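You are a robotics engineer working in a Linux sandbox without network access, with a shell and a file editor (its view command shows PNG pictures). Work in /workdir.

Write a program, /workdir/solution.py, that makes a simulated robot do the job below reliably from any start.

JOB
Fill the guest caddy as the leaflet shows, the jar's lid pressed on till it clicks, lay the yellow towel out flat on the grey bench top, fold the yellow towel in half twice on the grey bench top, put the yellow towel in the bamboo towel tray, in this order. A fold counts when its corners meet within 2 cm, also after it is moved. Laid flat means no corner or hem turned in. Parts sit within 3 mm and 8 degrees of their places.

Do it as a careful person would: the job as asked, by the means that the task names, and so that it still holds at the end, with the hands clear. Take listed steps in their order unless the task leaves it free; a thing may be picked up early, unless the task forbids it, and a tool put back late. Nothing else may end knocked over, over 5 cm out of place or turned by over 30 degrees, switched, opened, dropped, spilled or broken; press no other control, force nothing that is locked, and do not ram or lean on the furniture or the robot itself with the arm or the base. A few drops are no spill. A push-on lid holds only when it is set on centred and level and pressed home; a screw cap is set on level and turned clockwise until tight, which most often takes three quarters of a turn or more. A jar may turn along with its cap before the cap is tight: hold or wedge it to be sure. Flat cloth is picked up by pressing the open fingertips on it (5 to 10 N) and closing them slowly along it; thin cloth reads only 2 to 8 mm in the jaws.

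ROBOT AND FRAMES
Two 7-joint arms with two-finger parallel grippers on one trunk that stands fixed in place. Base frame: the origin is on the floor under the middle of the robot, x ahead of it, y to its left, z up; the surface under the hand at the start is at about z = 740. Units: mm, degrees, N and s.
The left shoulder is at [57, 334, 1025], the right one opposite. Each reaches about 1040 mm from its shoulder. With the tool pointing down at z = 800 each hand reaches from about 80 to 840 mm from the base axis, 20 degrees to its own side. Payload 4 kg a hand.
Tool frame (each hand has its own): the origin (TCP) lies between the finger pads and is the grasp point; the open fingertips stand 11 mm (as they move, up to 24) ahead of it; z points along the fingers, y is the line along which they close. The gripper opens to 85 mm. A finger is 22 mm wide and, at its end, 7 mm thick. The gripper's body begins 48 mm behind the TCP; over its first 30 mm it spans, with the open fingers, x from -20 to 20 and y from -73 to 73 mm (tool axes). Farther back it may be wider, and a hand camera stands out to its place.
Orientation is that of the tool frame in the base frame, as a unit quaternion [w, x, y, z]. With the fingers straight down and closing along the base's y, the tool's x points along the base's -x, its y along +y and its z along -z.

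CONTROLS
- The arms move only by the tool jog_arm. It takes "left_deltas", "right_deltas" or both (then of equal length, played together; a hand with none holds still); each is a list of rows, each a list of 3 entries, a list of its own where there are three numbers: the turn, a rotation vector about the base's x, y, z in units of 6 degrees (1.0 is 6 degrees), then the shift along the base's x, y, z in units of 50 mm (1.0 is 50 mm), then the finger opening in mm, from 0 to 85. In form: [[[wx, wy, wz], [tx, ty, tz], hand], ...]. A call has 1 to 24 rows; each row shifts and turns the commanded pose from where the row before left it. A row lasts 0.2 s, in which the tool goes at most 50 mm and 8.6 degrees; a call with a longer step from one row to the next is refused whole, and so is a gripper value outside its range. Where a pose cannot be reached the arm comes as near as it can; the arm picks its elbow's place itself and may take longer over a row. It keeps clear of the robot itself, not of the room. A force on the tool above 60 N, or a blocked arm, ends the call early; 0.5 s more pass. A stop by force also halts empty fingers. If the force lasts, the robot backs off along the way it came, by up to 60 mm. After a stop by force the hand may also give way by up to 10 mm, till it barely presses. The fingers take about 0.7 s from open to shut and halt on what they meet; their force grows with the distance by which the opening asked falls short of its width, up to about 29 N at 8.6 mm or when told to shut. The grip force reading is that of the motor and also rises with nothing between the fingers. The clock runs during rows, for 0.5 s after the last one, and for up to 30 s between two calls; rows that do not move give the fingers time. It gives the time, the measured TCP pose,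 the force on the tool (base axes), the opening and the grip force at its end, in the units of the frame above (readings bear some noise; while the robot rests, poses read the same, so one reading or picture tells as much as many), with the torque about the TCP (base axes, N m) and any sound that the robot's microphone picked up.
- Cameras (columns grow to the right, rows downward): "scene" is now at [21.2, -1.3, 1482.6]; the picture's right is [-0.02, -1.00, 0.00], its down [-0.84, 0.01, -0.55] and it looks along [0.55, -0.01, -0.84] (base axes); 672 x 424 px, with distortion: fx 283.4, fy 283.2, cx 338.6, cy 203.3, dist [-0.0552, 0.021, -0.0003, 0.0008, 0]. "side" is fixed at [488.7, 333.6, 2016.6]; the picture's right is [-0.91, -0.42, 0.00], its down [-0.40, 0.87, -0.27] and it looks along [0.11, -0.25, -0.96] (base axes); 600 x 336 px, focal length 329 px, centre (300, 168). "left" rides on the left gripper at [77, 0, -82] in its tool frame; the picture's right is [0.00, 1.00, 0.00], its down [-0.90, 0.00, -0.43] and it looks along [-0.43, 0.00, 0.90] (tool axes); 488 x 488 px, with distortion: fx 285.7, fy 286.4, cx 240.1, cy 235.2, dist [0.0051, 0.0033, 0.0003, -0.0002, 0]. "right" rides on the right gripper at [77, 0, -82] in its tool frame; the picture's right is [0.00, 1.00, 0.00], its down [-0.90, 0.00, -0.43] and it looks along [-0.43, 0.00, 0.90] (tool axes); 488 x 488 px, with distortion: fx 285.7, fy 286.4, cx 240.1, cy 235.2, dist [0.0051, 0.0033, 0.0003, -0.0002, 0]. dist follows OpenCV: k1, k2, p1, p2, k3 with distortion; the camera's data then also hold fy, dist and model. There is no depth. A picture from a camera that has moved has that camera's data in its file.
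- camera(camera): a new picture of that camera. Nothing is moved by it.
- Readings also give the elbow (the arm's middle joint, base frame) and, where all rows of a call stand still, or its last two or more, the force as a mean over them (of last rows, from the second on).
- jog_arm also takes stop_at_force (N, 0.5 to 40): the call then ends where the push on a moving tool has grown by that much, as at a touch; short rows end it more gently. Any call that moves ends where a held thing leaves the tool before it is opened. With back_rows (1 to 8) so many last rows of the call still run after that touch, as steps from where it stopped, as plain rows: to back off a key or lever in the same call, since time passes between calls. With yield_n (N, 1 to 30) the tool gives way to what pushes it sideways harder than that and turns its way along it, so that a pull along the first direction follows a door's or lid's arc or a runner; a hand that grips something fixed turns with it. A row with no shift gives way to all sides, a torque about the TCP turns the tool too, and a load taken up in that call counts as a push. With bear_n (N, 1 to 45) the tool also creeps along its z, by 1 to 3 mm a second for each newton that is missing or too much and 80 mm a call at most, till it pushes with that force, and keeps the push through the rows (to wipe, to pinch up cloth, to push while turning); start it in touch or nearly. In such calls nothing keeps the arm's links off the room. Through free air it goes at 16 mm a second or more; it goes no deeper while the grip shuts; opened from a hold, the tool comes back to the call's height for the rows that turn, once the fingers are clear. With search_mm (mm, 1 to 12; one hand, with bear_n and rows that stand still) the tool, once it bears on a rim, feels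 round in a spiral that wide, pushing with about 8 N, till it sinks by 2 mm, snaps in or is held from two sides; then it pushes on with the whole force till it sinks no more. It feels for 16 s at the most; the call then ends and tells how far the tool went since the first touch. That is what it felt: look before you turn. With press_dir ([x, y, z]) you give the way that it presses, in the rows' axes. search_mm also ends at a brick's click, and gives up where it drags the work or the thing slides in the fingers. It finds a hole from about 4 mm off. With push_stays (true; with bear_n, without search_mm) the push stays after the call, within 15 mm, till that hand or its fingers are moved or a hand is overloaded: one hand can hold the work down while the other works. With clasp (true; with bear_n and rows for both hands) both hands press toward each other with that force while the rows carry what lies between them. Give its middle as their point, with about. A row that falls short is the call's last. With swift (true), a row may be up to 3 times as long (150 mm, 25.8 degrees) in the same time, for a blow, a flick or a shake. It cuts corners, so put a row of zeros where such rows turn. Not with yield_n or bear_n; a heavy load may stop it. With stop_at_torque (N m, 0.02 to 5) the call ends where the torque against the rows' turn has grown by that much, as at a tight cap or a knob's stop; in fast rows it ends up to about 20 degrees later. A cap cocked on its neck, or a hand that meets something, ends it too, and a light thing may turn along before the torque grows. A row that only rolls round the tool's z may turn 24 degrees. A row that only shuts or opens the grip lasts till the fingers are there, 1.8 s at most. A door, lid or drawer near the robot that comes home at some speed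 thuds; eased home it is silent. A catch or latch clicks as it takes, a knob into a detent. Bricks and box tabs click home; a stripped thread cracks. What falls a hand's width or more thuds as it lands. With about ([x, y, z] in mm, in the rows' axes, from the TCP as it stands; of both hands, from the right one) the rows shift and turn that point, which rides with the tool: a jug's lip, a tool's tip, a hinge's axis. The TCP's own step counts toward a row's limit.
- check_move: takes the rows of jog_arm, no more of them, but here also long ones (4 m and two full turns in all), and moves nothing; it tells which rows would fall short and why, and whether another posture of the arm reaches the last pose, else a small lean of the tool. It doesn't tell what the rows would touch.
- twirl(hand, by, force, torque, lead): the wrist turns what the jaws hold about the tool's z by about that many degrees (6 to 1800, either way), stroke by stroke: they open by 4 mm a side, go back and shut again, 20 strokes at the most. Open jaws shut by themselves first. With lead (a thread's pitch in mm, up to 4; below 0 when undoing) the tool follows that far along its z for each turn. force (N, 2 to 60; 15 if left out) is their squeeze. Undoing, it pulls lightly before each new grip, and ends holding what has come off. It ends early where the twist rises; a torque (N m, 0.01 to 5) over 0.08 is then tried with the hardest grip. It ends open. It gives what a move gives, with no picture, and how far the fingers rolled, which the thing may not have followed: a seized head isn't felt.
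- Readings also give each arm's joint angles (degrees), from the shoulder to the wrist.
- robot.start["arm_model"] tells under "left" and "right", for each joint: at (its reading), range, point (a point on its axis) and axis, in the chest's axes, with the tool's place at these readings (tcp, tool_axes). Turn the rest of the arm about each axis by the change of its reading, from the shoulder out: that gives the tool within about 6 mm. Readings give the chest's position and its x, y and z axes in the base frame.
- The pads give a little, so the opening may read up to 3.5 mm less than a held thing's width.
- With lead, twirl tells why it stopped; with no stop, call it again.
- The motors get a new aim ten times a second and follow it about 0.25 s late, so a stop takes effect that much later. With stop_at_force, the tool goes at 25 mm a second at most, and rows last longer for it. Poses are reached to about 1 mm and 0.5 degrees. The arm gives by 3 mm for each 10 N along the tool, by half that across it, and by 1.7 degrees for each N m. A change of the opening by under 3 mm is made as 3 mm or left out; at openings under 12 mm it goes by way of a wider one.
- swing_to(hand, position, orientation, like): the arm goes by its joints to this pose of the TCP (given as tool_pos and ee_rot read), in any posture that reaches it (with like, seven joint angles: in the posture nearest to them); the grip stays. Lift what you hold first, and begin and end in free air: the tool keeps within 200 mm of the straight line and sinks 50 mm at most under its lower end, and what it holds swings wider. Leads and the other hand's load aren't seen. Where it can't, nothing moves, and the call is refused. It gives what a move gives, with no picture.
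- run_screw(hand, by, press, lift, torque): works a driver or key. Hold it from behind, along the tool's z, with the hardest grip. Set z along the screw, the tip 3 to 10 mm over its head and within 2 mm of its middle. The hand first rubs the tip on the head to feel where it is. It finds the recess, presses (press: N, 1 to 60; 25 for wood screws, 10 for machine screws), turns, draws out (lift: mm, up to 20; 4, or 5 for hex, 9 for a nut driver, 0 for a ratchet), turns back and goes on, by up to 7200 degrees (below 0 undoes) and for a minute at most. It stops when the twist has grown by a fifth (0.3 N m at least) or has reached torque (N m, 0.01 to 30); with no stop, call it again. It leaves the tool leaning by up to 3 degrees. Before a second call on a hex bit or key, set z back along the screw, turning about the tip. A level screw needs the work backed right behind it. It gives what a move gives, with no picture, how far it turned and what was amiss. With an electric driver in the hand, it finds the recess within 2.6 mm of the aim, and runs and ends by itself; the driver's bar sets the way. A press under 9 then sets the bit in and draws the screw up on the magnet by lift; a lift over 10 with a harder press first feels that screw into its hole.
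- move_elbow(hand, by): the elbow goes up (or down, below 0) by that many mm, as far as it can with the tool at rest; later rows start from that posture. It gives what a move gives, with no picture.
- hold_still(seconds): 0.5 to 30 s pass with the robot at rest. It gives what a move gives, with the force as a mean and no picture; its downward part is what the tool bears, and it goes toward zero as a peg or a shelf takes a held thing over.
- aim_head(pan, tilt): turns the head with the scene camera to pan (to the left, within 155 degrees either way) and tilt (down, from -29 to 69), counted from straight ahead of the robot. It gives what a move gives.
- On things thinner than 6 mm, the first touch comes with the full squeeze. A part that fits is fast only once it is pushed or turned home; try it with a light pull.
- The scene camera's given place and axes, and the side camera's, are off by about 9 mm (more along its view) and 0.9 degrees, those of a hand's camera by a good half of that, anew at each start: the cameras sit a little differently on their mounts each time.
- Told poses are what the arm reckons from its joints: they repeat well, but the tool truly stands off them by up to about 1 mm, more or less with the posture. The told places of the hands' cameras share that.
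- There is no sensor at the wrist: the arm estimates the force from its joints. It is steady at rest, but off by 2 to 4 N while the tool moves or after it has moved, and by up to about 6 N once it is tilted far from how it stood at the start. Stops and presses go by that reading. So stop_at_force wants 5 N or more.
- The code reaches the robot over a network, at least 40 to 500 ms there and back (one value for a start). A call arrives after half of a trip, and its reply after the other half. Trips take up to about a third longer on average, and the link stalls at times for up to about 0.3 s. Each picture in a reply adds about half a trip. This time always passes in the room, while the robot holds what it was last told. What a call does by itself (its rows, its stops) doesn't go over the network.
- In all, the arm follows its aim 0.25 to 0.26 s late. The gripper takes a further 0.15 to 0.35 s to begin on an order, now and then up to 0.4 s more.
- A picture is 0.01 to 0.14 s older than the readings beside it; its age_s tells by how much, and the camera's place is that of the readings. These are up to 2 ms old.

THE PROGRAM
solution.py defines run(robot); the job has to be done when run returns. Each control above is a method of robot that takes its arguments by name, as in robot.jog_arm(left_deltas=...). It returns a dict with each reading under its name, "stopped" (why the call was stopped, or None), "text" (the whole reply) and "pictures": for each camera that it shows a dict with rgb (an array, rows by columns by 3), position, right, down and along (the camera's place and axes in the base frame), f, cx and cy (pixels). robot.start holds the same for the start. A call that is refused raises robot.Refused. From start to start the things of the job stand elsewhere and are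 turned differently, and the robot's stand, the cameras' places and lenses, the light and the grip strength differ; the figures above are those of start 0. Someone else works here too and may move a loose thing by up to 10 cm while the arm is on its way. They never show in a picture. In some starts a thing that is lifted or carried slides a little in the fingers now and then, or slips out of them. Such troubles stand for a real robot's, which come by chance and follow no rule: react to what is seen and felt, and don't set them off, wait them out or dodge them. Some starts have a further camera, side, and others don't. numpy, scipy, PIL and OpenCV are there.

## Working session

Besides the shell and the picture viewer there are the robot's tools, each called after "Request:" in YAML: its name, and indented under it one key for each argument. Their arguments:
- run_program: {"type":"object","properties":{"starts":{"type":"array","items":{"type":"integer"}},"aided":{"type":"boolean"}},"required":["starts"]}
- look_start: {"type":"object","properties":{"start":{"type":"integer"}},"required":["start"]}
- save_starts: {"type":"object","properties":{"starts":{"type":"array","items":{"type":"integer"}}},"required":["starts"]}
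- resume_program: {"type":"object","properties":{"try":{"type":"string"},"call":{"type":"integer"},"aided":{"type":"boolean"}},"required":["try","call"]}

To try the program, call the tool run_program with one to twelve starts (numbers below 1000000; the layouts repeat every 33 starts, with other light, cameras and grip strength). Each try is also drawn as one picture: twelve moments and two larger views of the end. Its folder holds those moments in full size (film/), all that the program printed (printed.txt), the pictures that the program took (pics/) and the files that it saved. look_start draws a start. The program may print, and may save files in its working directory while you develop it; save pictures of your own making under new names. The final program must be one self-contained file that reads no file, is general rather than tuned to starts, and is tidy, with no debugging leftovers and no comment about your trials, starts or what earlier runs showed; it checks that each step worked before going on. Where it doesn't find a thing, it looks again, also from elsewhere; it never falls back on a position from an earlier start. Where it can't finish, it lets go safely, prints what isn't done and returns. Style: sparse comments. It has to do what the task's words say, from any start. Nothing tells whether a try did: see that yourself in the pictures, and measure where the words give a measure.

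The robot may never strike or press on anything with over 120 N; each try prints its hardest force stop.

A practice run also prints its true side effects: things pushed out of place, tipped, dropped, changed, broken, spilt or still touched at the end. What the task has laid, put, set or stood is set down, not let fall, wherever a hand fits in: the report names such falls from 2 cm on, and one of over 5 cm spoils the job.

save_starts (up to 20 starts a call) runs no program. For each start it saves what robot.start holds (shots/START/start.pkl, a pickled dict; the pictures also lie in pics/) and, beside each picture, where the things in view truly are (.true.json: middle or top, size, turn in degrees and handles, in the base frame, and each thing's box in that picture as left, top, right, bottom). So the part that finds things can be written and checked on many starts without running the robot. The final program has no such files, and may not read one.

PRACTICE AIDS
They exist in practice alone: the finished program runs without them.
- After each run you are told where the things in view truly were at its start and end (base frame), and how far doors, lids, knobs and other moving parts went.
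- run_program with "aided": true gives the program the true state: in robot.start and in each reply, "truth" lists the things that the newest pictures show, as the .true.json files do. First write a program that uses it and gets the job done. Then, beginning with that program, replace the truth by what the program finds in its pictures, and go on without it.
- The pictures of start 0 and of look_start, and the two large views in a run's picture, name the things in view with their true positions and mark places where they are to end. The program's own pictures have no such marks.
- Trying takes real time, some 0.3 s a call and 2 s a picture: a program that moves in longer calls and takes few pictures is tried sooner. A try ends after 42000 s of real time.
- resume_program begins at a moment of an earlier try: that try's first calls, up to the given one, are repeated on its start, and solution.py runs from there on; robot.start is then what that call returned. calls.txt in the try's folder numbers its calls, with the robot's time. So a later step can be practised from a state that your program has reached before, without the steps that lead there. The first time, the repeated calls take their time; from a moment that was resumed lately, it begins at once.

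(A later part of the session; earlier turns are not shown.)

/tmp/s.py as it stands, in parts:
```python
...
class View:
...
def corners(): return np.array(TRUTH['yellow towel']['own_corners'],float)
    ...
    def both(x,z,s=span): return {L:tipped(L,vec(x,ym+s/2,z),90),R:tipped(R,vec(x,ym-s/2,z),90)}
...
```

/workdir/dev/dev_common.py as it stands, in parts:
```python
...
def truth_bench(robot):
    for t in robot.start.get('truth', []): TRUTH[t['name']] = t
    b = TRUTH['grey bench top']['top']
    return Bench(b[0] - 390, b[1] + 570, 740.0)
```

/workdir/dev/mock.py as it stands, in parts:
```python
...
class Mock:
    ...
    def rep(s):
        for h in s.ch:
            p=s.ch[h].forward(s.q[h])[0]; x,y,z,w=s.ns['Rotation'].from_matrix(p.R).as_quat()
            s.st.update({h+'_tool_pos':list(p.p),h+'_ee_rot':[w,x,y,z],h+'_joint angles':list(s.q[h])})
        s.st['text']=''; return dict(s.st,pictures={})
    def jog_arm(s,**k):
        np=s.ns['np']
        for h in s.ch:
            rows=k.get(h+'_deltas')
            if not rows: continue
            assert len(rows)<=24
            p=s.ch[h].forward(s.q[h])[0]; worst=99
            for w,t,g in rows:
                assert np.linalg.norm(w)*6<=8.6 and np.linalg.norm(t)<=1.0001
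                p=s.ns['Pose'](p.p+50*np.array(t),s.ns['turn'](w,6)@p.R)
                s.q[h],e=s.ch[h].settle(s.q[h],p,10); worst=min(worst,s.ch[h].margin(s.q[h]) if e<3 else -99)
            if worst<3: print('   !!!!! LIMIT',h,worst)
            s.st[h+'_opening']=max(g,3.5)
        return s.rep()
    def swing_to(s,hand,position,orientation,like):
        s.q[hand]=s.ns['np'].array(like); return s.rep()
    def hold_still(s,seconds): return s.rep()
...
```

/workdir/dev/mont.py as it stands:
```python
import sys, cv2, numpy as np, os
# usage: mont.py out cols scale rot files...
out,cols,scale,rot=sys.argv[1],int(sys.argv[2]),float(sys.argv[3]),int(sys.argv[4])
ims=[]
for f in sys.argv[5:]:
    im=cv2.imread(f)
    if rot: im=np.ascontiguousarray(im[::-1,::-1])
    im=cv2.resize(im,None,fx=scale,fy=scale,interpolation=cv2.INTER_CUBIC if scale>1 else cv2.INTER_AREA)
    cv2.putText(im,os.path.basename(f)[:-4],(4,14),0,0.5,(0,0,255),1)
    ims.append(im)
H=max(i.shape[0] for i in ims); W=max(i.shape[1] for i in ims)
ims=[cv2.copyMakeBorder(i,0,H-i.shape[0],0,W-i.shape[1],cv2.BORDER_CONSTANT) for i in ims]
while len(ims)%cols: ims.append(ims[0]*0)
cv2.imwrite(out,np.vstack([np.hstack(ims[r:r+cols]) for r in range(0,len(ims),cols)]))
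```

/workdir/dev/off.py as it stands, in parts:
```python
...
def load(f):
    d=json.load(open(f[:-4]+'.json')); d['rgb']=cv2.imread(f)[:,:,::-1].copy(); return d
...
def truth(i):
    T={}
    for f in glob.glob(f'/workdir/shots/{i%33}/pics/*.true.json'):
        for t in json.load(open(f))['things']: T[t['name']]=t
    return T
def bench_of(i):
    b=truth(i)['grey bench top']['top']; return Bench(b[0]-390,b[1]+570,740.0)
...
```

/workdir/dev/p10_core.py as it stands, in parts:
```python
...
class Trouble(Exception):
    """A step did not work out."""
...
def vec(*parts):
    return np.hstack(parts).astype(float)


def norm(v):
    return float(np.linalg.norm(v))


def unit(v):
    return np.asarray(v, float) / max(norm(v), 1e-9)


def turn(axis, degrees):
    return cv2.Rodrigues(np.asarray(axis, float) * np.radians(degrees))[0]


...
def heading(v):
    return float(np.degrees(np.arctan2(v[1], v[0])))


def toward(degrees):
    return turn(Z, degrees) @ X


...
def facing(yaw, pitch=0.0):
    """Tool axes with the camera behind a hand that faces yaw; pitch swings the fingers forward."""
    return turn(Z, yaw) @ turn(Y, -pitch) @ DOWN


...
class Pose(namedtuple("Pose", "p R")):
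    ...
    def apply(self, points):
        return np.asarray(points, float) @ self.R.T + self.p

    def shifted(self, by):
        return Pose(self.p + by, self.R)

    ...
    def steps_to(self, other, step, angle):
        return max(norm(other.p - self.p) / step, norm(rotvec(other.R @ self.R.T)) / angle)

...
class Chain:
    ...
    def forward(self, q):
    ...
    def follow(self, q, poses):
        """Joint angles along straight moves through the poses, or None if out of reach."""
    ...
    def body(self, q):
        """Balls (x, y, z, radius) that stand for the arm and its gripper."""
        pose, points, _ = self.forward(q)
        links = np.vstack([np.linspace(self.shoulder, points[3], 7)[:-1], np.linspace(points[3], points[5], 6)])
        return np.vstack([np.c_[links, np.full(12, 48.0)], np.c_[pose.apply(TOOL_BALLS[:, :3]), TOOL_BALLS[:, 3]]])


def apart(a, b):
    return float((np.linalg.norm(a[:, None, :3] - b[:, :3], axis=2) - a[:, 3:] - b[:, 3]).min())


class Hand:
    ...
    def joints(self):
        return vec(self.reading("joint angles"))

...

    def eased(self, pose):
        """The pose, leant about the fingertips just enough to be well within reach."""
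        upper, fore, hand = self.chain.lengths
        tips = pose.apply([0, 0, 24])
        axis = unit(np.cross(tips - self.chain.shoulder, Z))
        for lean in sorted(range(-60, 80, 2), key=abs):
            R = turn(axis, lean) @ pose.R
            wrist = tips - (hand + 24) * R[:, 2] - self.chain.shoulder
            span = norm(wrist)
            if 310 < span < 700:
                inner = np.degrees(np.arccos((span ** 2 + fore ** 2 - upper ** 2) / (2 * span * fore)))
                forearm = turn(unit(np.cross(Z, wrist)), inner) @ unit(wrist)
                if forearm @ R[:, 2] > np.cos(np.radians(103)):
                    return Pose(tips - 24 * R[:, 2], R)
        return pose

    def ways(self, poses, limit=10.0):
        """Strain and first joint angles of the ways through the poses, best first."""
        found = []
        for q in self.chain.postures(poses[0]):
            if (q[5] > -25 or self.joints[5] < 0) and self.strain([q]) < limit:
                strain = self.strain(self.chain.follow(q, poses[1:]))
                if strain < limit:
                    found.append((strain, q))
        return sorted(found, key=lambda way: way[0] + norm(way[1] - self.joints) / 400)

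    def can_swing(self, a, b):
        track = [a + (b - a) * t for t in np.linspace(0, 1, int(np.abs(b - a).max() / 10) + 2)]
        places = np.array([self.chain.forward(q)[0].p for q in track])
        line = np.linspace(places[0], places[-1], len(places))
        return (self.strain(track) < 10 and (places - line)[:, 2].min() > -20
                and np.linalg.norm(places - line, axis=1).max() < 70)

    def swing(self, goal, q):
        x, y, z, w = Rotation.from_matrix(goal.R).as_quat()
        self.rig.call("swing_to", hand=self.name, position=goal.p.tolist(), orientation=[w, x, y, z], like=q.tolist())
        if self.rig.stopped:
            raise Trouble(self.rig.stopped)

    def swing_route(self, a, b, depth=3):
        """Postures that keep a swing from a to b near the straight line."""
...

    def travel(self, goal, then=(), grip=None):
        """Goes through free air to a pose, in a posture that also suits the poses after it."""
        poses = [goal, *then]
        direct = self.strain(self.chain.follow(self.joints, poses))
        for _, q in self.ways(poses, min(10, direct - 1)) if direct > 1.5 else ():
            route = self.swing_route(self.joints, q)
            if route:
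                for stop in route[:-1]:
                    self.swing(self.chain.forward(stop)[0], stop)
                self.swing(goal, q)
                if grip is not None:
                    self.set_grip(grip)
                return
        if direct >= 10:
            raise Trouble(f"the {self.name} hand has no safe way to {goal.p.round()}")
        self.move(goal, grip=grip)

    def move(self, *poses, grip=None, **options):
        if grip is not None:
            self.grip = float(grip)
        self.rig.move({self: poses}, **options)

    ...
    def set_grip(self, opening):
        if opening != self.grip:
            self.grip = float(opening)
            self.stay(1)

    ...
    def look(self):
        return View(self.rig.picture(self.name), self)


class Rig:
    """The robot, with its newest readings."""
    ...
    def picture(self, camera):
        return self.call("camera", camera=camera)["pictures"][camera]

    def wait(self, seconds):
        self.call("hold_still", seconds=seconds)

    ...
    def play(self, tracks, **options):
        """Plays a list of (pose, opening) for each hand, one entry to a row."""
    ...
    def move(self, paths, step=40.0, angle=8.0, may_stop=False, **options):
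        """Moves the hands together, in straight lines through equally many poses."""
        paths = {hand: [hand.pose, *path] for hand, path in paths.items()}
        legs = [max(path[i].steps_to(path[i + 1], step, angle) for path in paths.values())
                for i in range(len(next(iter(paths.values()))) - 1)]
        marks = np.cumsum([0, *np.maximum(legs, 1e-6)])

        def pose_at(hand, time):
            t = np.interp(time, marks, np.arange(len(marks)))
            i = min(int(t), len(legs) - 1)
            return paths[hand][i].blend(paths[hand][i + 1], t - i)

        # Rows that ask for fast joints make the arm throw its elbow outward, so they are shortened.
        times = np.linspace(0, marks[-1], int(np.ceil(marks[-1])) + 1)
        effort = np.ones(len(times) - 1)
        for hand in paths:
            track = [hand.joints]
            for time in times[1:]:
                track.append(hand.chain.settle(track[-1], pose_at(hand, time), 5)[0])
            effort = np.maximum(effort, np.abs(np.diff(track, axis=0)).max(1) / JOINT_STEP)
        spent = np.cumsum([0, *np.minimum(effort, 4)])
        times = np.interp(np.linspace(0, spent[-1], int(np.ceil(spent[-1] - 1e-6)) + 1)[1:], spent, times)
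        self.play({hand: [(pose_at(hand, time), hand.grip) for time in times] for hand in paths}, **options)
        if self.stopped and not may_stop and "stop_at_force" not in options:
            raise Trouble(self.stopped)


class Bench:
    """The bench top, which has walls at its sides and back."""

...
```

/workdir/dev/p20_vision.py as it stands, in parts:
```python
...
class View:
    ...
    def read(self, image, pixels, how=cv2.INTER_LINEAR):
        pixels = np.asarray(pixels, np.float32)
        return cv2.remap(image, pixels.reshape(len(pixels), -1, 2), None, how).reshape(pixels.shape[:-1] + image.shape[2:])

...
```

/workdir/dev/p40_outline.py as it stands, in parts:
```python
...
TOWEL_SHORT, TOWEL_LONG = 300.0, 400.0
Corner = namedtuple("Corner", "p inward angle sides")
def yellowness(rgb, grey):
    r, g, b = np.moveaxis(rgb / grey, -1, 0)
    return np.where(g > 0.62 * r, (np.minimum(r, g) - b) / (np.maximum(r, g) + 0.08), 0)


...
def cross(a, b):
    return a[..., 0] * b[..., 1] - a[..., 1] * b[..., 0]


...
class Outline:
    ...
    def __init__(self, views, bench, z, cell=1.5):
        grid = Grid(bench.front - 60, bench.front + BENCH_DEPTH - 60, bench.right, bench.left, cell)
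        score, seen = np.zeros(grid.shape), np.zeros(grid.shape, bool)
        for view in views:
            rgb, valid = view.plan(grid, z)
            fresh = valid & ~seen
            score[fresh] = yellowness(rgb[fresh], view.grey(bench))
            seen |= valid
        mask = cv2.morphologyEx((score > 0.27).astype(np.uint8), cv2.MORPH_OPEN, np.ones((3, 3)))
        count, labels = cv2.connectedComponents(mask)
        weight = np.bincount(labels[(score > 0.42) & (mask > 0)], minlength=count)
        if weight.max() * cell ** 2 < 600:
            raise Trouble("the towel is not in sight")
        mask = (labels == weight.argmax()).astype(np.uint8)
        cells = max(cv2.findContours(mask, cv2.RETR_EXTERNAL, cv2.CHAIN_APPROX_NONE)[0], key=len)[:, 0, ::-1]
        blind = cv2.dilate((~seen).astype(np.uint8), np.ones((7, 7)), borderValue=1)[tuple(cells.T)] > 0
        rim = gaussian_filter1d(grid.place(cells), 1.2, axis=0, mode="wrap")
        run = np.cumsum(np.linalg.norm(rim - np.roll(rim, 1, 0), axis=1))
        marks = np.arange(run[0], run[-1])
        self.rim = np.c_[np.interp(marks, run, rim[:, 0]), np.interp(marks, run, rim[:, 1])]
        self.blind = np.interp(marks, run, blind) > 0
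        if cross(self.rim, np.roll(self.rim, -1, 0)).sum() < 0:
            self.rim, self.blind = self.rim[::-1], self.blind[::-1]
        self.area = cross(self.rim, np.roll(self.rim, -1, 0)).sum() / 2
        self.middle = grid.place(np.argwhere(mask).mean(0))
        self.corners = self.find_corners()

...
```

View /workdir/v/a.png

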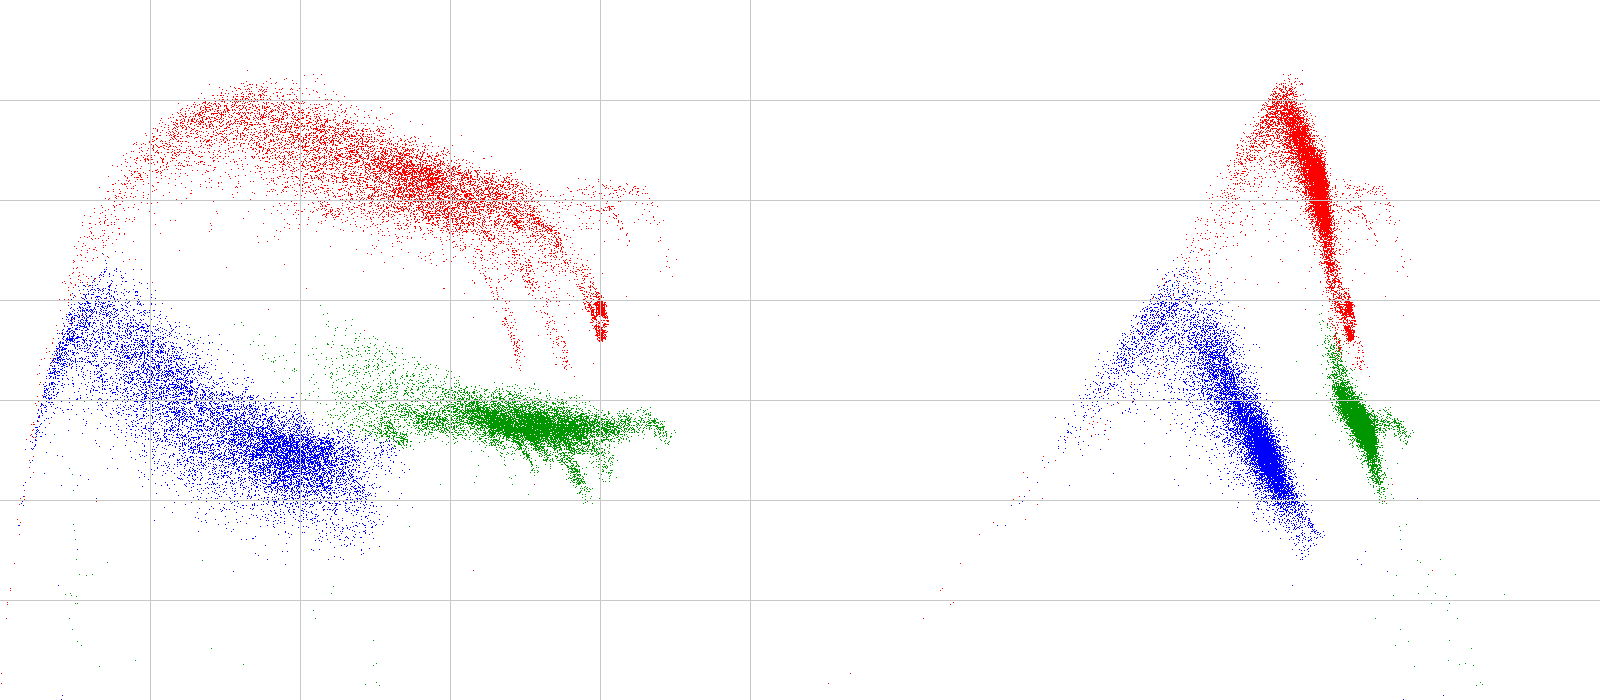

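```bash
cd /workdir; python3 - <<'E'
s=open('dev/p40_outline.py').read()
s=s.replace('''    r, g, b = np.moveaxis(rgb / grey, -1, 0)
    return np.where(g > 0.62 * r, (np.minimum(r, g) - b) / (np.maximum(r, g) + 0.08), 0)
''','''    """Above 1 for the towel, below 1 for wood; glare pales them both."""
    r, g, b = np.moveaxis(rgb / grey, -1, 0)
    return (np.minimum(r, g) - b) / (np.maximum(r, g) + 0.08) / np.interp(rgb[..., 0], [190, 245], [0.41, 0.315])
''')
s=s.replace('''        mask = cv2.morphologyEx((score > 0.27).astype(np.uint8), cv2.MORPH_OPEN, np.ones((3, 3)))
        count, labels = cv2.connectedComponents(mask)
        weight = np.bincount(labels[(score > 0.42) & (mask > 0)], minlength=count)
''','''        core = cv2.morphologyEx((score > 1).astype(np.uint8), cv2.MORPH_OPEN, np.ones((3, 3)))
        count, labels = cv2.connectedComponents(cv2.dilate(core, np.ones((5, 5))) & (score > 0.6))
        weight = np.bincount(labels[core > 0], minlength=count)
''')
open('dev/p40_outline.py','w').write(s)

s=open('dev/p10_core.py').read()
old=s[s.index("    def eased(self, pose):"):s.index("    def ways(self")]
new='''    def eased(self, pose, axis=None):
        """The pose, leant about the fingertips just enough to be well within reach."""
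        upper, fore, hand = self.chain.lengths
        tips = pose.apply([0, 0, 24])
        axis = unit(np.cross(tips - self.chain.shoulder, Z)) if axis is None else axis
        for lean in sorted(range(-60, 80, 2), key=abs):
            R = turn(axis, lean) @ pose.R
            wrist = tips - (hand + 24) * R[:, 2] - self.chain.shoulder
            span = norm(wrist)
            if 290 < span < 708:
                inner = np.degrees(np.arccos((span ** 2 + fore ** 2 - upper ** 2) / (2 * span * fore)))
                forearm = turn(unit(np.cross(Z, wrist)), inner) @ unit(wrist)
                if forearm @ R[:, 2] > np.cos(np.radians(103)):
                    return Pose(tips - 24 * R[:, 2], R)
        return pose

    def clear(self, track):
        """Whether a run of postures keeps away from the other arm as it stands."""
        other = self.rig.other(self)
        there = other.chain.body(other.joints)
        gaps = [apart(self.chain.body(q), there) for q in track]
        return min(gaps) > min(12, gaps[0] - 2)

'''
s=s.replace(old,new)
s=s.replace("        return (self.strain(track) < 10 and (places","        return (self.strain(track) < 10 and self.clear(track) and (places")
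old=s[s.index("    def travel(self"):s.index("    def move(self, *poses")]
new='''    def route(self, goal, then=()):
        """Strain, arrival posture and swings (none for a straight move) of the best way to a pose."""
        track = self.chain.follow(self.joints, [goal])
        best = np.inf, None, []
        if track is not None and self.clear(track):
            best = max(self.strain(track), self.strain(self.chain.follow(track[-1], then))), track[-1], []
        for strain, q in self.ways([goal, *then], min(10, best[0] - 1.5)) if best[0] > 2 else ():
            swings = self.swing_route(self.joints, q)
            if swings:
                return strain + 1.5, q, swings
        return best

    def travel(self, goal, then=(), grip=None):
        """Goes through free air to a pose, in a posture that also suits the poses after it."""
        strain, _, swings = self.route(goal, then)
        if strain >= 10:
            raise Trouble(f"the {self.name} hand has no safe way to {goal.p.round()}")
        for q in swings:
            self.swing(goal if q is swings[-1] else self.chain.forward(q)[0], q)
        if not swings:
            self.move(goal, grip=grip)
        elif grip is not None:
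            self.set_grip(grip)

'''
s=s.replace(old,new)
s=s.replace('''        if self.stopped and not may_stop and "stop_at_force" not in options:
            raise Trouble(self.stopped)
''','''        if self.stopped and not may_stop and "stop_at_force" not in options:
            raise Trouble(self.stopped)
        for hand, path in paths.items():
            if not self.stopped and "bear_n" not in options and hand.pose.steps_to(path[-1], 15, 6) > 1:
                raise Trouble(f"the {hand.name} hand fell short of {path[-1].p.round()}")
''')
open('dev/p10_core.py','w').write(s)
E
cat > dev/p50_towel.py <<'E'


# ---------------------------------------------------------------- handling the towel

PINCH_OPENING, PINCH_DEPTH = 36.0, 28.0
Spot = namedtuple("Spot", "p height inward")


def spot_in(corner, height=9.0):
    """Where both fingers find cloth at a corner."""
    depth = np.clip(PINCH_DEPTH / np.tan(np.radians(corner.angle / 2)), 24, 60)
    return Spot(corner.p + depth * corner.inward, height, heading(corner.inward))


class Hold:
    """A hand, and how it is turned against the cloth that it pinches."""

    def __init__(self, hand, twist):
        self.hand, self.twist = hand, twist

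    def pose(self, spot, level=False):
        R = facing(spot.inward + self.twist)
        tips = vec(spot.p, self.hand.rig.bench.z + spot.height)
        pose = self.hand.eased(Pose(tips - 24 * R[:, 2], R), R[:, 1] if level else None)
        return pose.shifted(Z * (11 * abs(pose.R[2, 0]) + (PINCH_OPENING / 2 + 7) * abs(pose.R[2, 1])))

    def approach(self, spot, later):
        down = self.pose(spot, level=True)
        return [down.shifted(100 * Z), down, *map(self.pose, later)]

    @classmethod
    def choose(cls, hand, spot, later):
        def cost(hold):
            poses = hold.approach(spot, later)
            return hand.route(poses[0], poses[1:])[0] + (0 if hold.twist else 1)

        return min((cls(hand, 180), cls(hand, 0)), key=cost)

    @property
    def place(self):
        return self.hand.pose.apply([0, 0, 24])[:2]


class TowelWork:
    def __init__(self, rig, lane):
        self.rig, self.bench, self.lane = rig, rig.bench, lane
        self.holds = {}

    def at(self, x, y):
        return vec(self.bench.front + x, self.bench.middle + y)

    def park(self, hand):
        place = vec(self.bench.front + 170, self.bench.middle + hand.side * 360, self.bench.z + 280)
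        hand.travel(hand.eased(Pose(place, facing(hand.side * 80))))

    def survey(self, hand, centre, yaw, height=430):
        eye = vec(centre, self.bench.z + height) - 15 * toward(yaw)
        hand.travel(hand.eased(Pose(eye, facing(yaw, -8))))
        view = hand.look()
        outline = Outline([view], self.bench, self.bench.z + 3)
        note(view, outline)
        return outline

    def pinch(self, plans, force=7):
        """Plans give, for each hand, the spot to pinch and the spots that it will go to."""
        downs = {}
        for hand, (spot, later) in plans.items():
            hold = self.holds[hand] = Hold.choose(hand, spot, later)
            poses = hold.approach(spot, later)
            hand.travel(poses[0], poses[1:], grip=PINCH_OPENING)
            downs[hand] = [poses[1]]
        self.rig.move(downs, step=30)
        openings = [PINCH_OPENING, *np.linspace(PINCH_OPENING, 0, 8)[1:], 0]
        self.rig.play({hand: [(hand.pose, opening) for opening in openings] for hand in plans},
                      bear_n=force, press_dir=[0, 0, -1])
        if min(hand.opening for hand in plans) < 2.2:
            raise Trouble("the pinch caught no cloth")

    def carry(self, paths, step=35, **options):
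        self.rig.move({hand: [self.holds[hand].pose(spot) for spot in path] for hand, path in paths.items()},
                      step=step, **options)

    def release(self, *hands):
        self.rig.play({hand: [(hand.pose, PINCH_OPENING)] for hand in hands})
        self.rig.move({hand: [hand.pose.shifted(100 * Z)] for hand in hands})
        for hand in hands:
            self.holds.pop(hand, None)

    def shake(self, by, times=2):
        self.rig.play({hand: [(hand.pose.shifted(sign * by), 0) for sign in [1, -1] * times + [0]]
                       for hand in self.holds}, swift=True)

    def abreast(self, stations, y, span, inward):
        """Spots for both hands, side by side; inward is the left one's, the right one's mirrors it."""
        return {hand: [Spot(vec(self.bench.front + x, y + hand.side * span / 2), height, hand.side * inward)
                       for x, height in stations] for hand in self.rig.hands}

    def trail(self, spot):
        """Lifts the towel by one spot and lays it down in a line behind the right hand."""
        hand, end = self.rig.right, self.at(70, -440)
        along = unit(self.at(330, -80) - end)
        way = [Spot(end + along * run, height, heading(along)) for run, height in ((530, 510), (280, 260), (30, 25), (0, 12))]
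        rise = [spot._replace(height=150), way[0]]
        self.pinch({hand: (spot, rise + way)})
        self.carry({hand: rise}, step=40)
        self.rig.wait(1)
        self.carry({hand: way[1:]})

    def open_up(self, tip):
        """With one corner held, takes the opposite one and lays the diagonal so that the other two show."""
        left, right = self.rig.hands
        span = np.hypot(TOWEL_SHORT, TOWEL_LONG) - 2 * PINCH_DEPTH - 10
        y = self.bench.middle - 175
        up = self.abreast([(250, 200), (280, 310)], y, span - 15, -90)
        down = self.abreast([(350, 270), (230, 150), (100, 35), (70, 14)], y, span, -90)
        self.pinch({left: (spot_in(tip), up[left] + down[left])})
        self.carry(up)
        self.rig.picture("scene")
        self.carry(self.abreast([(280, 310)], y, span + 50, -90), step=3, stop_at_force=5)
        print("span", norm(self.holds[left].place - self.holds[right].place))
        self.carry(self.abreast([(280, 310)], y, span, -90))
        self.shake(45 * Z)
        self.rig.picture("scene")
        self.carry({hand: path[:1] for hand, path in down.items()})
        self.rig.wait(1)
        self.carry({hand: path[1:] for hand, path in down.items()}, step=25)

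    def lay_flat(self, corners):
        """Hangs the towel by a short hem and lays it down away from the robot."""
        span = TOWEL_SHORT - PINCH_DEPTH * np.sqrt(2) - 4
        up = self.abreast([(170, 200), (90, 420)], self.lane, span - 15, -135)
        down = self.abreast([(60, 400), (110, 330), (400, 50), (452, 12)], self.lane, span, -135)
        self.pinch({hand: (spot_in(corner), up[hand] + down[hand]) for hand, corner in corners.items()})
        self.carry(up)
        self.rig.picture("scene")
        self.carry(self.abreast([(90, 420)], self.lane, span + 50, -135), step=3, stop_at_force=5)
        print("span", norm(self.holds[self.rig.left].place - self.holds[self.rig.right].place))
        self.carry({hand: path[:1] for hand, path in down.items()})
        self.rig.wait(1)
        self.rig.picture("scene")
        self.carry({hand: path[1:] for hand, path in down.items()}, step=25)
        self.release(*self.rig.hands)

    def fold(self, pairs, height, short):
        """Brings a corner in each hand over onto its partner."""
        plans = {}
        for hand, (corner, partner) in pairs.items():
            spot = spot_in(corner, height + 6)
            across = unit(partner.p - corner.p)
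            end = spot.p + across * (norm(partner.p - corner.p) - 2 * (spot.p - corner.p) @ across - short)
            reach = norm(end - spot.p)
            plans[hand] = spot, [Spot(spot.p + t * (end - spot.p), 2 * height + 8 + reach * lift, spot.inward)
                                 for t, lift in ((0.08, 0.12), (0.38, 0.4), (0.58, 0.4), (0.9, 0.12), (1, 0))]
        self.pinch(plans)
        self.carry({hand: later[:3] for hand, (_, later) in plans.items()}, step=25)
        self.rig.picture("scene")
        self.carry({hand: later[3:] for hand, (_, later) in plans.items()}, step=20)
        self.rig.picture("scene")
        self.release(*pairs)
E
cat >> dev/dev_common.py <<'E'
def note(view, o):
    print('   outline area %.0f' % o.area, 'blind %.2f' % o.blind.mean(), *['%s a%d s%d/%d' % (c.p.round(), c.angle, norm(c.sides[0]), norm(c.sides[1])) for c in o.corners])
E
cat > dev/x3.py <<'E'
def nearest(o,p): return min(o.corners,key=lambda c:norm(c.p-p)+abs(c.angle-90))
def run(robot):
    rig=Rig(robot); b=rig.bench=truth_bench(robot); L,R=rig.hands
    w=TowelWork(rig,b.middle-165)
    w.park(L)
    o=w.survey(R,w.at(420,-130),-60,380)
    c=max(o.corners,key=lambda c:norm(c.p-o.middle)-2*abs(c.angle-90))
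    w.trail(spot_in(c)); rig.picture('scene')
    o=w.survey(L,w.at(250,-110),70,330)
    A=w.holds[R].place; c=max(o.corners,key=lambda c:norm(c.p-A)); print('length',norm(c.p-A))
    w.open_up(c); rig.picture('scene'); w.release(R)
    o=w.survey(R,w.at(220,-190),-60,400); rig.picture('scene')
    C=w.holds[L].place; c=nearest(o,C+[240,-155]); print('peak',c.p,norm(c.p-C))
    w.lay_flat({R:c}); w.park(L)
    o=w.survey(R,w.at(260,-165),-90,460); rig.picture('scene')
    k=[nearest(o,w.at(x,y)) for x in (70,470) for y in (-15,-315)]
    if o.area<105000: return
    w.fold({L:(k[0],k[2]),R:(k[1],k[3])},3,15); w.park(L)
    o=w.survey(R,w.at(370,-165),-60,330); rig.picture('scene')
    k=[nearest(o,w.at(x,y)) for x in (270,470) for y in (-15,-315)]
    w.fold({R:(k[2],k[3]),L:(k[0],k[1])},6,15); w.park(L)
    o=w.survey(R,w.at(370,-240),-60,250); rig.picture('scene')
E
cat > dev/build.sh <<'E'
#!/bin/bash
# build.sh EXPERIMENT : parts + dev logging + experiment
cd /workdir; cat dev/p[1-8]0_*.py dev/dev_common.py dev/$1 > solution.py
E
chmod +x dev/build.sh; dev/build.sh x3.py
python3 - <<'E'
s=open('/workdir/dev/mock.py').read()
s=s.replace("assert np.linalg.norm(w)*6<=8.6 and np.linalg.norm(t)<=1.0001","k3=3 if k.get('swift') else 1; assert np.linalg.norm(w)*6<=8.6*k3 and np.linalg.norm(t)<=1.0001*k3")
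s=s.replace("""            s.st[h+'_opening']=max(g,3.5)
        return s.rep()""","""            s.st[h+'_opening']=max(g,3.5)
        gap=s.ns['apart'](*[s.ch[h].body(s.q[h]) for h in s.ch])
        if gap<25: print('   !!!!! ARMS',round(gap))
        return s.rep()""")
open('/workdir/dev/mock.py','w').write(s)
E
cat > dev/fake3.py <<'E'
_seq=[[(340,-205,60)],[(330,-80,-126)],[(310,-105,188)],[(70,-15,-45),(70,-315,45),(470,-15,-135),(470,-315,135)],[(270,-15,-45),(270,-315,45),(470,-15,-135),(470,-315,135)],[(0,0,0)]]
class Outline:
    def __init__(s,v,b,z):
        s.corners=[Corner(vec(b.front+x,b.middle+y),toward(a)[:2],90,[X,X]) for x,y,a in _seq.pop(0)]; s.area=120000; s.blind=np.zeros(1); s.middle=np.zeros(2)
SHOW_TOWEL=False
E
cat solution.py dev/fake3.py > /tmp/s.py; python3 dev/mock.py 0 /tmp/s.py | cut -c1-210 | grep -v camera; for i in 16 $(python3 -c "
exec(open('dev/off.py').read()); print([i for i in range(33) if bench_of(i).middle>80][0])"); do python3 dev/mock.py $i /tmp/s.py 2>&1| grep -v "camera\|jog_a\|hold_\|outline"| cut -c1-200; done
```

```text
wall clock 1798571910.7851515
#1 jog_a t=0.0 w=0  l [ 380.3  349.5 1019.9] j[-54   9 -57 106   8  69  95] F[0. 0. 0.] o85.0  
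#2 jog_a t=0.0 w=0  r [ 620.2 -127.9 1119.9] j[ 10  41 -18  36   4 100  98] F[0. 0. 0.] o85.0  
   outline area 120000 blind 0.00 [ 550. -215.] a90 s1/1
#4 jog_a t=0.0 w=2  r [ 564.  -190.8  873. ] j[14 38 -2 85  1 57 44] F[0. 0. 0.] o36.0  
#5 jog_a t=0.0 w=2  r [ 563.4 -190.9  773.1] j[14 47 -2 90  2 43 43] F[0. 0. 0.] o36.0  
#6 jog_a t=0.0 w=2 {'bear_n': 7, 'press_dir': [0, 0, -1]} r [ 563.4 -190.9  773.1] j[14 47 -2 90  2 43 43] F[0. 0. 0.] o3.5  
#7 jog_a t=0.0 w=2  r [ 581.2  -25.7 1280.4] j[29 28 -2 30  1 95 24] F[0. 0. 0.] o3.5  
#8 hold_ t=0.0 w=2 {'seconds': 1} l [ 380.3  349.5 1019.9] j[-54   9 -57 106   8  69  95] F[0. 0. 0.] o85.0 r [ 581.2  -25.7 1280.4] j[29 28 -2 30  1 95 24] F[0. 0. 0.] o3.5  
#9 jog_a t=0.0 w=2  r [ 282.2 -451.2  778.6] j[-26  29   4 136  -5  20  89] F[0. 0. 0.] o3.5  
#11 jog_a t=0.0 w=2  l [ 454.8 -134.1 1070. ] j[ 31  48 -50  41  29  96  48] F[0. 0. 0.] o85.0  
   outline area 120000 blind 0.00 [540. -90.] a90 s1/1
length 444.07949953613127
#13 jog_a t=0.0 w=2  l [ 523.5 -112.6  873. ] j[ 28  61 -46  52  40  80  63] F[0. 0. 0.] o36.0  
#14 jog_a t=0.0 w=2  l [ 523.  -112.5  773. ] j[ 27  67 -43  58  43  69  60] F[0. 0. 0.] o36.0  
#15 jog_a t=0.0 w=2 {'bear_n': 7, 'press_dir': [0, 0, -1]} l [ 523.  -112.5  773. ] j[ 27  67 -43  58  43  69  60] F[0. 0. 0.] o3.5  
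#16 jog_a t=0.0 w=2  l [ 490.    24.5 1074. ] j[ 14  37 -46  59  26  93  38] F[0. 0. 0.] o3.5 r [ 490.  -394.5 1074. ] j[-12  17  -4  81   1  82  98] F[0. 0. 0.] o3.5  
#18 jog_a t=0.0 w=2 {'stop_at_force': 5} l [ 490.   57. 1074.] j[  9  34 -47  64  24  91  40] F[0. 0. 0.] o3.5 r [ 490. -427. 1074.] j[-15  18  -3  80   1  82 102] F[0. 0. 0.] o3.5  
span 483.9961067950638
#19 jog_a t=0.0 w=2  l [ 490.   32. 1074.] j[ 13  36 -46  60  25  93  38] F[0. 0. 0.] o3.5 r [ 489.3 -402.2 1074. ] j[-13  17  -4  81   1  82  99] F[0. 0. 0.] o3.5  
#20 jog_a t=0.0 w=2 {'swift': True} l [ 490.   32. 1074.] j[ 13  36 -46  60  25  93  38] F[0. 0. 0.] o3.5 r [ 489.3 -402.2 1074. ] j[-13  17  -4  81   1  82  99] F[0. 0. 0.] o3.5  
#22 jog_a t=0.0 w=2  l [ 560.   32. 1034.] j[ 14  45 -44  50  29  93  43] F[0. 0. 0.] o3.5 r [ 559.6 -401.7 1033.3] j[-11  28  -4  72   2  80  97] F[0. 0. 0.] o3.5  
#23 hold_ t=0.0 w=2 {'seconds': 1} l [ 560.   32. 1034.] j[ 14  45 -44  50  29  93  43] F[0. 0. 0.] o3.5 r [ 559.6 -401.7 1033.3] j[-11  28  -4  72   2  80  97] F[0. 0. 0.] o3.5  
#24 jog_a t=0.0 w=2  l [280.  32. 778.] j[ 30  40 -34 120  41  32  -3] F[0. 0. 0.] o3.5 r [ 283.7 -402.8  783. ] j[-21  30  -3 135   3  25 105] F[0. 0. 0.] o3.5  
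#26 jog_a t=0.0 w=2  r [ 283.7 -402.8  783. ] j[-21  30  -3 135   3  25 105] F[0. 0. 0.] o36.0  
#27 jog_a t=0.0 w=2  r [ 283.7 -402.8  883. ] j[-23  13  -5 129   1  48 107] F[0. 0. 0.] o36.0  
#28 jog_a t=0.0 w=2  r [ 422.5 -187.  1140. ] j[ -1  13 -22  76  -3  93 100] F[0. 0. 0.] o36.0  
   outline area 120000 blind 0.00 [ 520. -115.] a90 s1/1
peak [ 520. -115.] 281.4407195268378
#31 jog_a t=0.0 w=3  r [ 492.3 -118.9  873. ] j[  7  37 -30  93  22  55 143] F[0. 0. 0.] o36.0  
#32 jog_a t=0.0 w=3  r [ 491.5 -119.   773.1] j[ 10  46 -25  98  27  41 139] F[0. 0. 0.] o36.0  
#33 jog_a t=0.0 w=3 {'bear_n': 7, 'press_dir': [0, 0, -1]} r [ 491.5 -119.   773.1] j[ 10  46 -25  98  27  41 139] F[0. 0. 0.] o3.5  
#34 jog_a t=0.0 w=3  l [ 299.5  -53.6 1184.9] j[ 27  29 -63  57  27 106  57] F[0. 0. 0.] o3.5 r [ 300.  -295.7 1184. ] j[-16  -9 -18  89  -3 100 132] F[0. 0. 0.] o3.5  
#36 jog_a t=0.0 w=3 {'stop_at_force': 5} l [ 300.   -21.8 1184. ] j[ 21  26 -64  60  25 106  59] F[0. 0. 0.] o3.5 r [ 300.  -328.2 1184. ] j[-18 -10 -14  89  -2 100 139] F[0. 0. 0.] o3.5  
span 306.3925593450396
#37 jog_a t=0.0 w=3  l [ 269.6  -46.4 1164. ] j[ 26  27 -64  64  25 102  54] F[0. 0. 0.] o3.5 r [ 269.8 -303.7 1163.6] j[-17 -14 -16  96  -4  98 136] F[0. 0. 0.] o3.5  
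#38 hold_ t=0.0 w=3 {'seconds': 1} l [ 269.6  -46.4 1164. ] j[ 26  27 -64  64  25 102  54] F[0. 0. 0.] o3.5 r [ 269.8 -303.7 1163.6] j[-17 -14 -16  96  -4  98 136] F[0. 0. 0.] o3.5  
#40 jog_a t=0.0 w=3  l [661.3 -46.3 776.9] j[ 21  76 -48  34  48  79  88] F[0. 0. 0.] o3.5 r [ 661.3 -303.4  775.6] j[ -5  56 -14  70  15  56 123] F[0. 0. 0.] o3.5  
#41 jog_a t=0.0 w=3  l [661.3 -46.3 776.9] j[ 21  76 -48  34  48  79  88] F[0. 0. 0.] o36.0 r [ 661.3 -303.4  775.6] j[ -5  56 -14  70  15  56 123] F[0. 0. 0.] o36.0  
#42 jog_a t=0.0 w=3  l [661.2 -46.3 876.9] j[ 24  71 -49  25  46  91  92] F[0. 0. 0.] o36.0 r [ 661.3 -303.4  875.6] j[ -5  49 -16  64  13  68 124] F[0. 0. 0.] o36.0  
#43 jog_a t=0.0 w=3  l [ 380.  350. 1020.] j[-65  14 -73 106  14  70  87] F[0. 0. 0.] o36.0  
#44 jog_a t=0.0 w=3  r [ 470. -160. 1200.] j[  9  18 -13  58  -3 102  68] F[0. 0. 0.] o36.0  
   outline area 120000 blind 0.00 [280. -25.] a90 s1/1 [ 280. -325.] a90 s1/1 [680. -25.] a90 s1/1 [ 680. -325.] a90 s1/1
#47 jog_a t=0.0 w=3  l [299.8 -44.8 873. ] j[ 32  36 -39 101  28  53 -37] F[0. 0. 0.] o36.0  
#48 jog_a t=0.0 w=4  r [ 302.7 -302.3  874.5] j[  9  14  -5 130   9  45  25] F[0. 0. 0.] o36.0  
#49 jog_a t=0.0 w=4  l [299.8 -44.8 773. ] j[ 37  45 -32 105  36  40 -44] F[0. 0. 0.] o36.0 r [ 302.7 -302.3  774.5] j[ 12  31  -1 136  15  22  18] F[0. 0. 0.] o36.0  
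#50 jog_a t=0.0 w=4 {'bear_n': 7, 'press_dir': [0, 0, -1]} l [299.8 -44.8 773. ] j[ 37  45 -32 105  36  40 -44] F[0. 0. 0.] o3.5 r [ 302.7 -302.3  774.5] j[ 12  31  -1 136  15  22  18] F[0. 0. 0.] o3.5  
#51 jog_a t=0.0 w=4  l [500.1 -44.8 916.2] j[ 22  48 -38  67  29  74 -14] F[0. 0. 0.] o3.5 r [ 499.8 -305.4  915.8] j[ -5  26 -12  99   6  56  36] F[0. 0. 0.] o3.5  
#53 jog_a t=0.0 w=4  l [644.8 -44.3 777.8] j[ 24  72 -34  37  33  77   1] F[0. 0. 0.] o3.5 r [ 644.9 -305.2  777.7] j[-2 53 -9 74  9 53 37] F[0. 0. 0.] o3.5  
#55 jog_a t=0.0 w=4  l [644.8 -44.3 777.8] j[ 24  72 -34  37  33  77   1] F[0. 0. 0.] o36.0 r [ 644.9 -305.2  777.7] j[-2 53 -9 74  9 53 37] F[0. 0. 0.] o36.0  
#56 jog_a t=0.0 w=4  l [644.8 -44.2 877.8] j[ 26  68 -35  28  32  89   4] F[0. 0. 0.] o36.0 r [ 644.9 -305.2  877.7] j[ -3  46 -10  69   8  65  38] F[0. 0. 0.] o36.0  
#57 jog_a t=0.0 w=4  l [ 380.  350. 1020.] j[-66  16 -76 106  16  71  85] F[0. 0. 0.] o36.0  
#58 jog_a t=0.0 w=4  r [ 571.8 -162.7 1070. ] j[ -1  37 -33  55  11  93  94] F[0. 0. 0.] o36.0  
   outline area 120000 blind 0.00 [480. -25.] a90 s1/1 [ 480. -325.] a90 s1/1 [680. -25.] a90 s1/1 [ 680. -325.] a90 s1/1
#61 jog_a t=0.0 w=4  r [660.2 -44.8 876. ] j[ 22  58 -10  43   9  79  16] F[0. 0. 0.] o36.0  
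wall clock 1798571918.3079834
length 444.0727135817736
Traceback (most recent call last):
  File "/workdir/dev/mock.py", line 39, in <module>
    t=time.time(); ns['run'](Mock(int(sys.argv[1]),ns)); print(time.time()-t)
                   ~~~~~~~~~^^^^^^^^^^^^^^^^^^^^^^^^^^^
  File "solution.py", line 837, in run
    w.open_up(c); rig.picture('scene'); w.release(R)
    ~~~~~~~~~^^^
  File "solution.py", line 747, in open_up
    self.pinch({left: (spot_in(tip), up[left] + down[left])})
    ~~~~~~~~~~^^^^^^^^^^^^^^^^^^^^^^^^^^^^^^^^^^^^^^^^^^^^^^^
  File "solution.py", line 701, in pinch
    hand.travel(poses[0], poses[1:], grip=PINCH_OPENING)
    ~~~~~~~~~~~^^^^^^^^^^^^^^^^^^^^^^^^^^^^^^^^^^^^^^^^^
  File "solution.py", line 323, in travel
    raise Trouble(f"the {self.name} hand has no safe way to {goal.p.round()}")
Trouble: the left hand has no safe way to [ 574. -213.  873.]
wall clock 1798571920.262604
Traceback (most recent call last):
  File "/workdir/dev/mock.py", line 39, in <module>
    t=time.time(); ns['run'](Mock(int(sys.argv[1]),ns)); print(time.time()-t)
                   ~~~~~~~~~^^^^^^^^^^^^^^^^^^^^^^^^^^^
  File "solution.py", line 831, in run
    w.park(L)
    ~~~~~~^^^
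  File "solution.py", line 685, in park
    hand.travel(hand.eased(Pose(place, facing(hand.side * 80))))
    ~~~~~~~~~~~^^^^^^^^^^^^^^^^^^^^^^^^^^^^^^^^^^^^^^^^^^^^^^^^^
  File "solution.py", line 323, in travel
    raise Trouble(f"the {self.name} hand has no safe way to {goal.p.round()}")
Trouble: the left hand has no safe way to [ 380.  450. 1020.]Traceback (most recent call last):
  File "/workdir/dev/mock.py", line 39, in <module>
    t=time.time(); ns['run'](Mock(int(sys.argv[1]),ns)); print(time.time()-t)
                   ~~~~~~~~~^^^^^^^^^^^^^^^^^^^^^^^^^^^
  File "solution.py", line 847, in run
    w.fold({R:(k[2],k[3]),L:(k[0],k[1])},6,15); w.park(L)
    ~~~~~~^^^^^^^^^^^^^^^^^^^^^^^^^^^^^^^^^^^^
  File "solution.py", line 785, in fold
    self.pinch(plans)
    ~~~~~~~~~~^^^^^^^
  File "solution.py", line 701, in pinch
    hand.travel(poses[0], poses[1:], grip=PINCH_OPENING)
    ~~~~~~~~~~~^^^^^^^^^^^^^^^^^^^^^^^^^^^^^^^^^^^^^^^^^
  File "solution.py", line 323, in travel
    raise Trouble(f"the {self.name} hand has no safe way to {goal.p.round()}")
Trouble: the left hand has no safe way to [500. -45. 876.]
```

```bash
cd /workdir; cat > /tmp/a.py <<'E'
exec(open('/workdir/dev/off.py').read())
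exec(open('/workdir/dev/mock.py').read().split("if __name__")[0])
for i in range(33):
    b=bench_of(i); T=truth(i); c=T['walnut guest caddy']; rig=Rig(Mock(i,globals())); rig.bench=b
    out=[]
    for h in rig.hands:
        place = vec(b.front + 170, b.middle + h.side * 360, b.z + 280); g=h.eased(Pose(place, facing(h.side * 80)))
        out.append(round(h.route(g)[0],1))
    print(i,b.front,b.middle,'caddy',np.array(c['centre'][:2])-[b.front,b.middle],c['yaw'],'L',rig.left.pose.p.round(),rig.left.joints.round(),'R',rig.right.pose.p.round(),out)
E
python3 /tmp/a.py
```

```text
0 210.0 -10.0 caddy [387. 152.] -128.0 L [502. 296. 983.] [-35.  37. -67.  90.  35.  76. 144.] R [ 444. -121. 1089.] [np.float64(0.9), np.float64(0.6)]
1 210.0 -10.0 caddy [429. 149.] 8.0 L [ 475.  265. 1065.] [-15.  18. -33.  84.  10.  80. 162.] R [ 523. -148.  985.] [np.float64(0.5), np.float64(0.5)]
2 210.0 -10.0 caddy [393. 148.] -1.0 L [ 475.  264. 1054.] [ -9.  17. -24.  86.   7.  78. 164.] R [ 440. -134. 1088.] [np.float64(0.8), np.float64(0.6)]
3 210.0 -60.0 caddy [293. 181.] -66.0 L [ 499.  214. 1051.] [ -4.  23. -28.  80.  11.  80. 156.] R [ 495. -225. 1030.] [np.float64(0.6), 0.0]
4 210.0 -10.0 caddy [359. 168.] 158.0 L [ 518.  353. 1040.] [  36.   31.   66.   83.  -28.   84. -151.] R [ 436. -147. 1049.] [np.float64(1.6), np.float64(0.5)]
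5 210.0 -10.0 caddy [319. 155.] -112.0 L [ 491.  309. 1052.] [-40.  33. -73.  84.  32.  86. 148.] R [ 525. -141. 1018.] [np.float64(1.3), np.float64(0.5)]
6 210.0 -10.0 caddy [368. 173.] 163.0 L [ 483.  335. 1045.] [-36.  24. -53.  86.  20.  79. 162.] R [ 453.  -79. 1065.] [np.float64(0.4), np.float64(0.6)]
7 210.0 -10.0 caddy [398. 121.] -171.0 L [ 472.  270. 1070.] [-34.  26. -65.  84.  24.  85. 149.] R [ 435. -150. 1068.] [np.float64(0.3), np.float64(0.5)]
8 210.0 -10.0 caddy [387. 171.] 23.0 L [ 488.  242. 1059.] [-17.  23. -43.  82.  16.  81. 154.] R [534. -98. 990.] [np.float64(0.5), np.float64(0.5)]
9 210.0 -10.0 caddy [343. 162.] 177.0 L [ 474.  267. 1073.] [ -8.  16. -23.  84.   6.  81. 165.] R [ 453.  -80. 1061.] [np.float64(1.5), np.float64(0.6)]
10 210.0 -10.0 caddy [426. 189.] 169.0 L [ 520.  255. 1007.] [-25.  35. -59.  83.  30.  79. 145.] R [ 434. -150. 1055.] [np.float64(0.3), np.float64(0.5)]
11 210.0 -10.0 caddy [404. 200.] -112.0 L [ 480.  254. 1075.] [-10.  18. -29.  81.   9.  82. 162.] R [ 435. -149. 1085.] [np.float64(0.6), np.float64(0.5)]
12 210.0 -60.0 caddy [397. 157.] -125.0 L [ 505.  200. 1016.] [ -8.  27. -37.  83.  17.  76. 149.] R [ 503. -207. 1024.] [np.float64(0.5), np.float64(0.1)]
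13 210.0 -10.0 caddy [337. 148.] 172.0 L [ 482.  251. 1089.] [-30.  29. -68.  78.  27.  90. 144.] R [ 515. -174. 1003.] [np.float64(0.2), np.float64(0.4)]
14 210.0 -10.0 caddy [389. 180.] -137.0 L [ 471.  271. 1022.] [-12.  18. -27.  91.   8.  73. 164.] R [ 452.  -84. 1081.] [np.float64(0.6), np.float64(0.6)]
15 210.0 -10.0 caddy [389. 170.] -33.0 L [ 478.  258. 1014.] [-31.  31. -65.  90.  29.  78. 143.] R [ 449. -100. 1064.] [np.float64(0.2), np.float64(0.6)]
16 260.0 -110.0 caddy [401. 146.] -7.0 L [ 517.  167. 1033.] [ -8.  32. -48.  76.  24.  82. 141.] R [ 508. -194. 1017.] [np.float64(0.0), 0.0]
17 210.0 -110.0 caddy [341. 159.] 47.0 L [ 485.  245. 1022.] [-16.  23. -39.  88.  15.  75. 155.] R [ 505. -200. 1018.] [np.float64(0.8), np.float64(0.0)]
18 210.0 -10.0 caddy [401. 189.] 152.0 L [ 487.  330. 1062.] [-35.  24. -53.  83.  19.  82. 162.] R [ 454.  -73. 1078.] [np.float64(0.4), np.float64(0.6)]
19 210.0 -10.0 caddy [359. 158.] -85.0 L [ 462.  285. 1046.] [-38.  27. -68.  89.  25.  81. 148.] R [ 447. -108. 1058.] [np.float64(0.2), np.float64(0.6)]
20 210.0 -10.0 caddy [290. 128.] -116.0 L [ 484.  249. 1032.] [-32.  35. -74.  86.  34.  84. 137.] R [ 444. -122. 1053.] [0.0, np.float64(0.5)]
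21 210.0 -10.0 caddy [386. 186.] 21.0 L [ 487.  241. 1024.] [ -9.  22. -30.  87.  11.  74. 158.] R [ 454.  -73. 1093.] [np.float64(0.6), np.float64(0.6)]
22 210.0 -10.0 caddy [394. 179.] 139.0 L [ 477.  260. 1060.] [-27.  24. -56.  84.  20.  82. 152.] R [ 447. -107. 1062.] [np.float64(0.4), np.float64(0.6)]
23 210.0 -10.0 caddy [337. 179.] -172.0 L [ 532.  312. 1044.] [-33.  36. -65.  77.  32.  87. 151.] R [ 449.  -98. 1072.] [np.float64(0.2), np.float64(0.6)]
24 210.0 40.0 caddy [402. 156.] 156.0 L [481. 406. 995.] [  31.   27.   62.   95.  -25.   74. -144.] R [ 445. -114. 1076.] [1.5, np.float64(0.6)]
25 210.0 40.0 caddy [389. 169.] -174.0 L [ 485.  339. 1011.] [  34.   22.   50.   93.  -18.   73. -161.] R [ 374.  -35. 1076.] [1.5, np.float64(0.7)]
26 210.0 -10.0 caddy [377. 180.] -48.0 L [ 495.  334. 1015.] [  42.   28.   66.   91.  -26.   78. -153.] R [ 440. -132. 1041.] [np.float64(1.6), np.float64(0.5)]
27 210.0 -60.0 caddy [441. 177.] -7.0 L [ 473.  268. 1029.] [-10.  18. -25.  90.   8.  74. 164.] R [ 513. -179. 1003.] [np.float64(0.8), np.float64(0.3)]
28 210.0 -60.0 caddy [387. 186.] -162.0 L [ 462.  286. 1044.] [-39.  27. -68.  89.  26.  81. 148.] R [ 446. -114. 1040.] [np.float64(10.1), np.float64(0.4)]
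29 210.0 40.0 caddy [391. 169.] 115.0 L [ 532.  332. 1013.] [  32.   29.   52.   84.  -23.   78. -159.] R [ 451.  -89. 1085.] [1.5, np.float64(0.6)]
30 210.0 90.0 caddy [314. 157.] -49.0 L [ 136.  668. 1091.] [ -85.    5.   -9.   93.    1.   82. -103.] R [ 454.  -67. 1071.] [np.float64(588.0), np.float64(0.6)]
31 210.0 -60.0 caddy [313. 154.] 28.0 L [ 424.  178. 1075.] [ -7.  15. -39.  87.  10.  81. 148.] R [ 522. -146. 1004.] [np.float64(0.5), np.float64(0.4)]
32 210.0 90.0 caddy [358. 130.] 15.0 L [ 496.  384. 1040.] [  30.   24.   56.   87.  -20.   80. -153.] R [ 373.  -53. 1046.] [1.5, np.float64(0.6)]
```

```bash
cd /workdir; python3 dev/mont.py v/a.png 3 0.95 0 shots/30/pics/000_scene.png shots/30/pics/000_left.png shots/30/pics/000_right.png shots/8/pics/000_scene.png shots/27/pics/000_scene.png shots/32/pics/000_scene.png; ls shots/30/pics; python3 -c "
import pickle; s=pickle.load(open('shots/30/start.pkl','rb')); print({k:v for k,v in s.items() if k.startswith('left')})"
```

```text
000_left.json
000_left.png
000_left.true.json
000_right.json
000_right.png
000_right.true.json
000_scene.json
000_scene.png
000_scene.true.json
000_side.json
000_side.png
000_side.true.json
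{'left_tool_pos': [135.5, 668.3, 1091.0], 'left_ee_rot': [0.0, 0.0, 1.0, 0.0], 'left_contact_force': [0.0, 0.0, 0.0], 'left_ft_torque': [0.0, 0.0, 0.0], 'left_opening': 85.2, 'left_gripper_force': 0.0, 'left_joint angles': [-85.3, 5.2, -8.6, 92.8, 0.8, 82.1, -103.3], 'left_elbow': [58.1, 367.0, 1444.1]}
```

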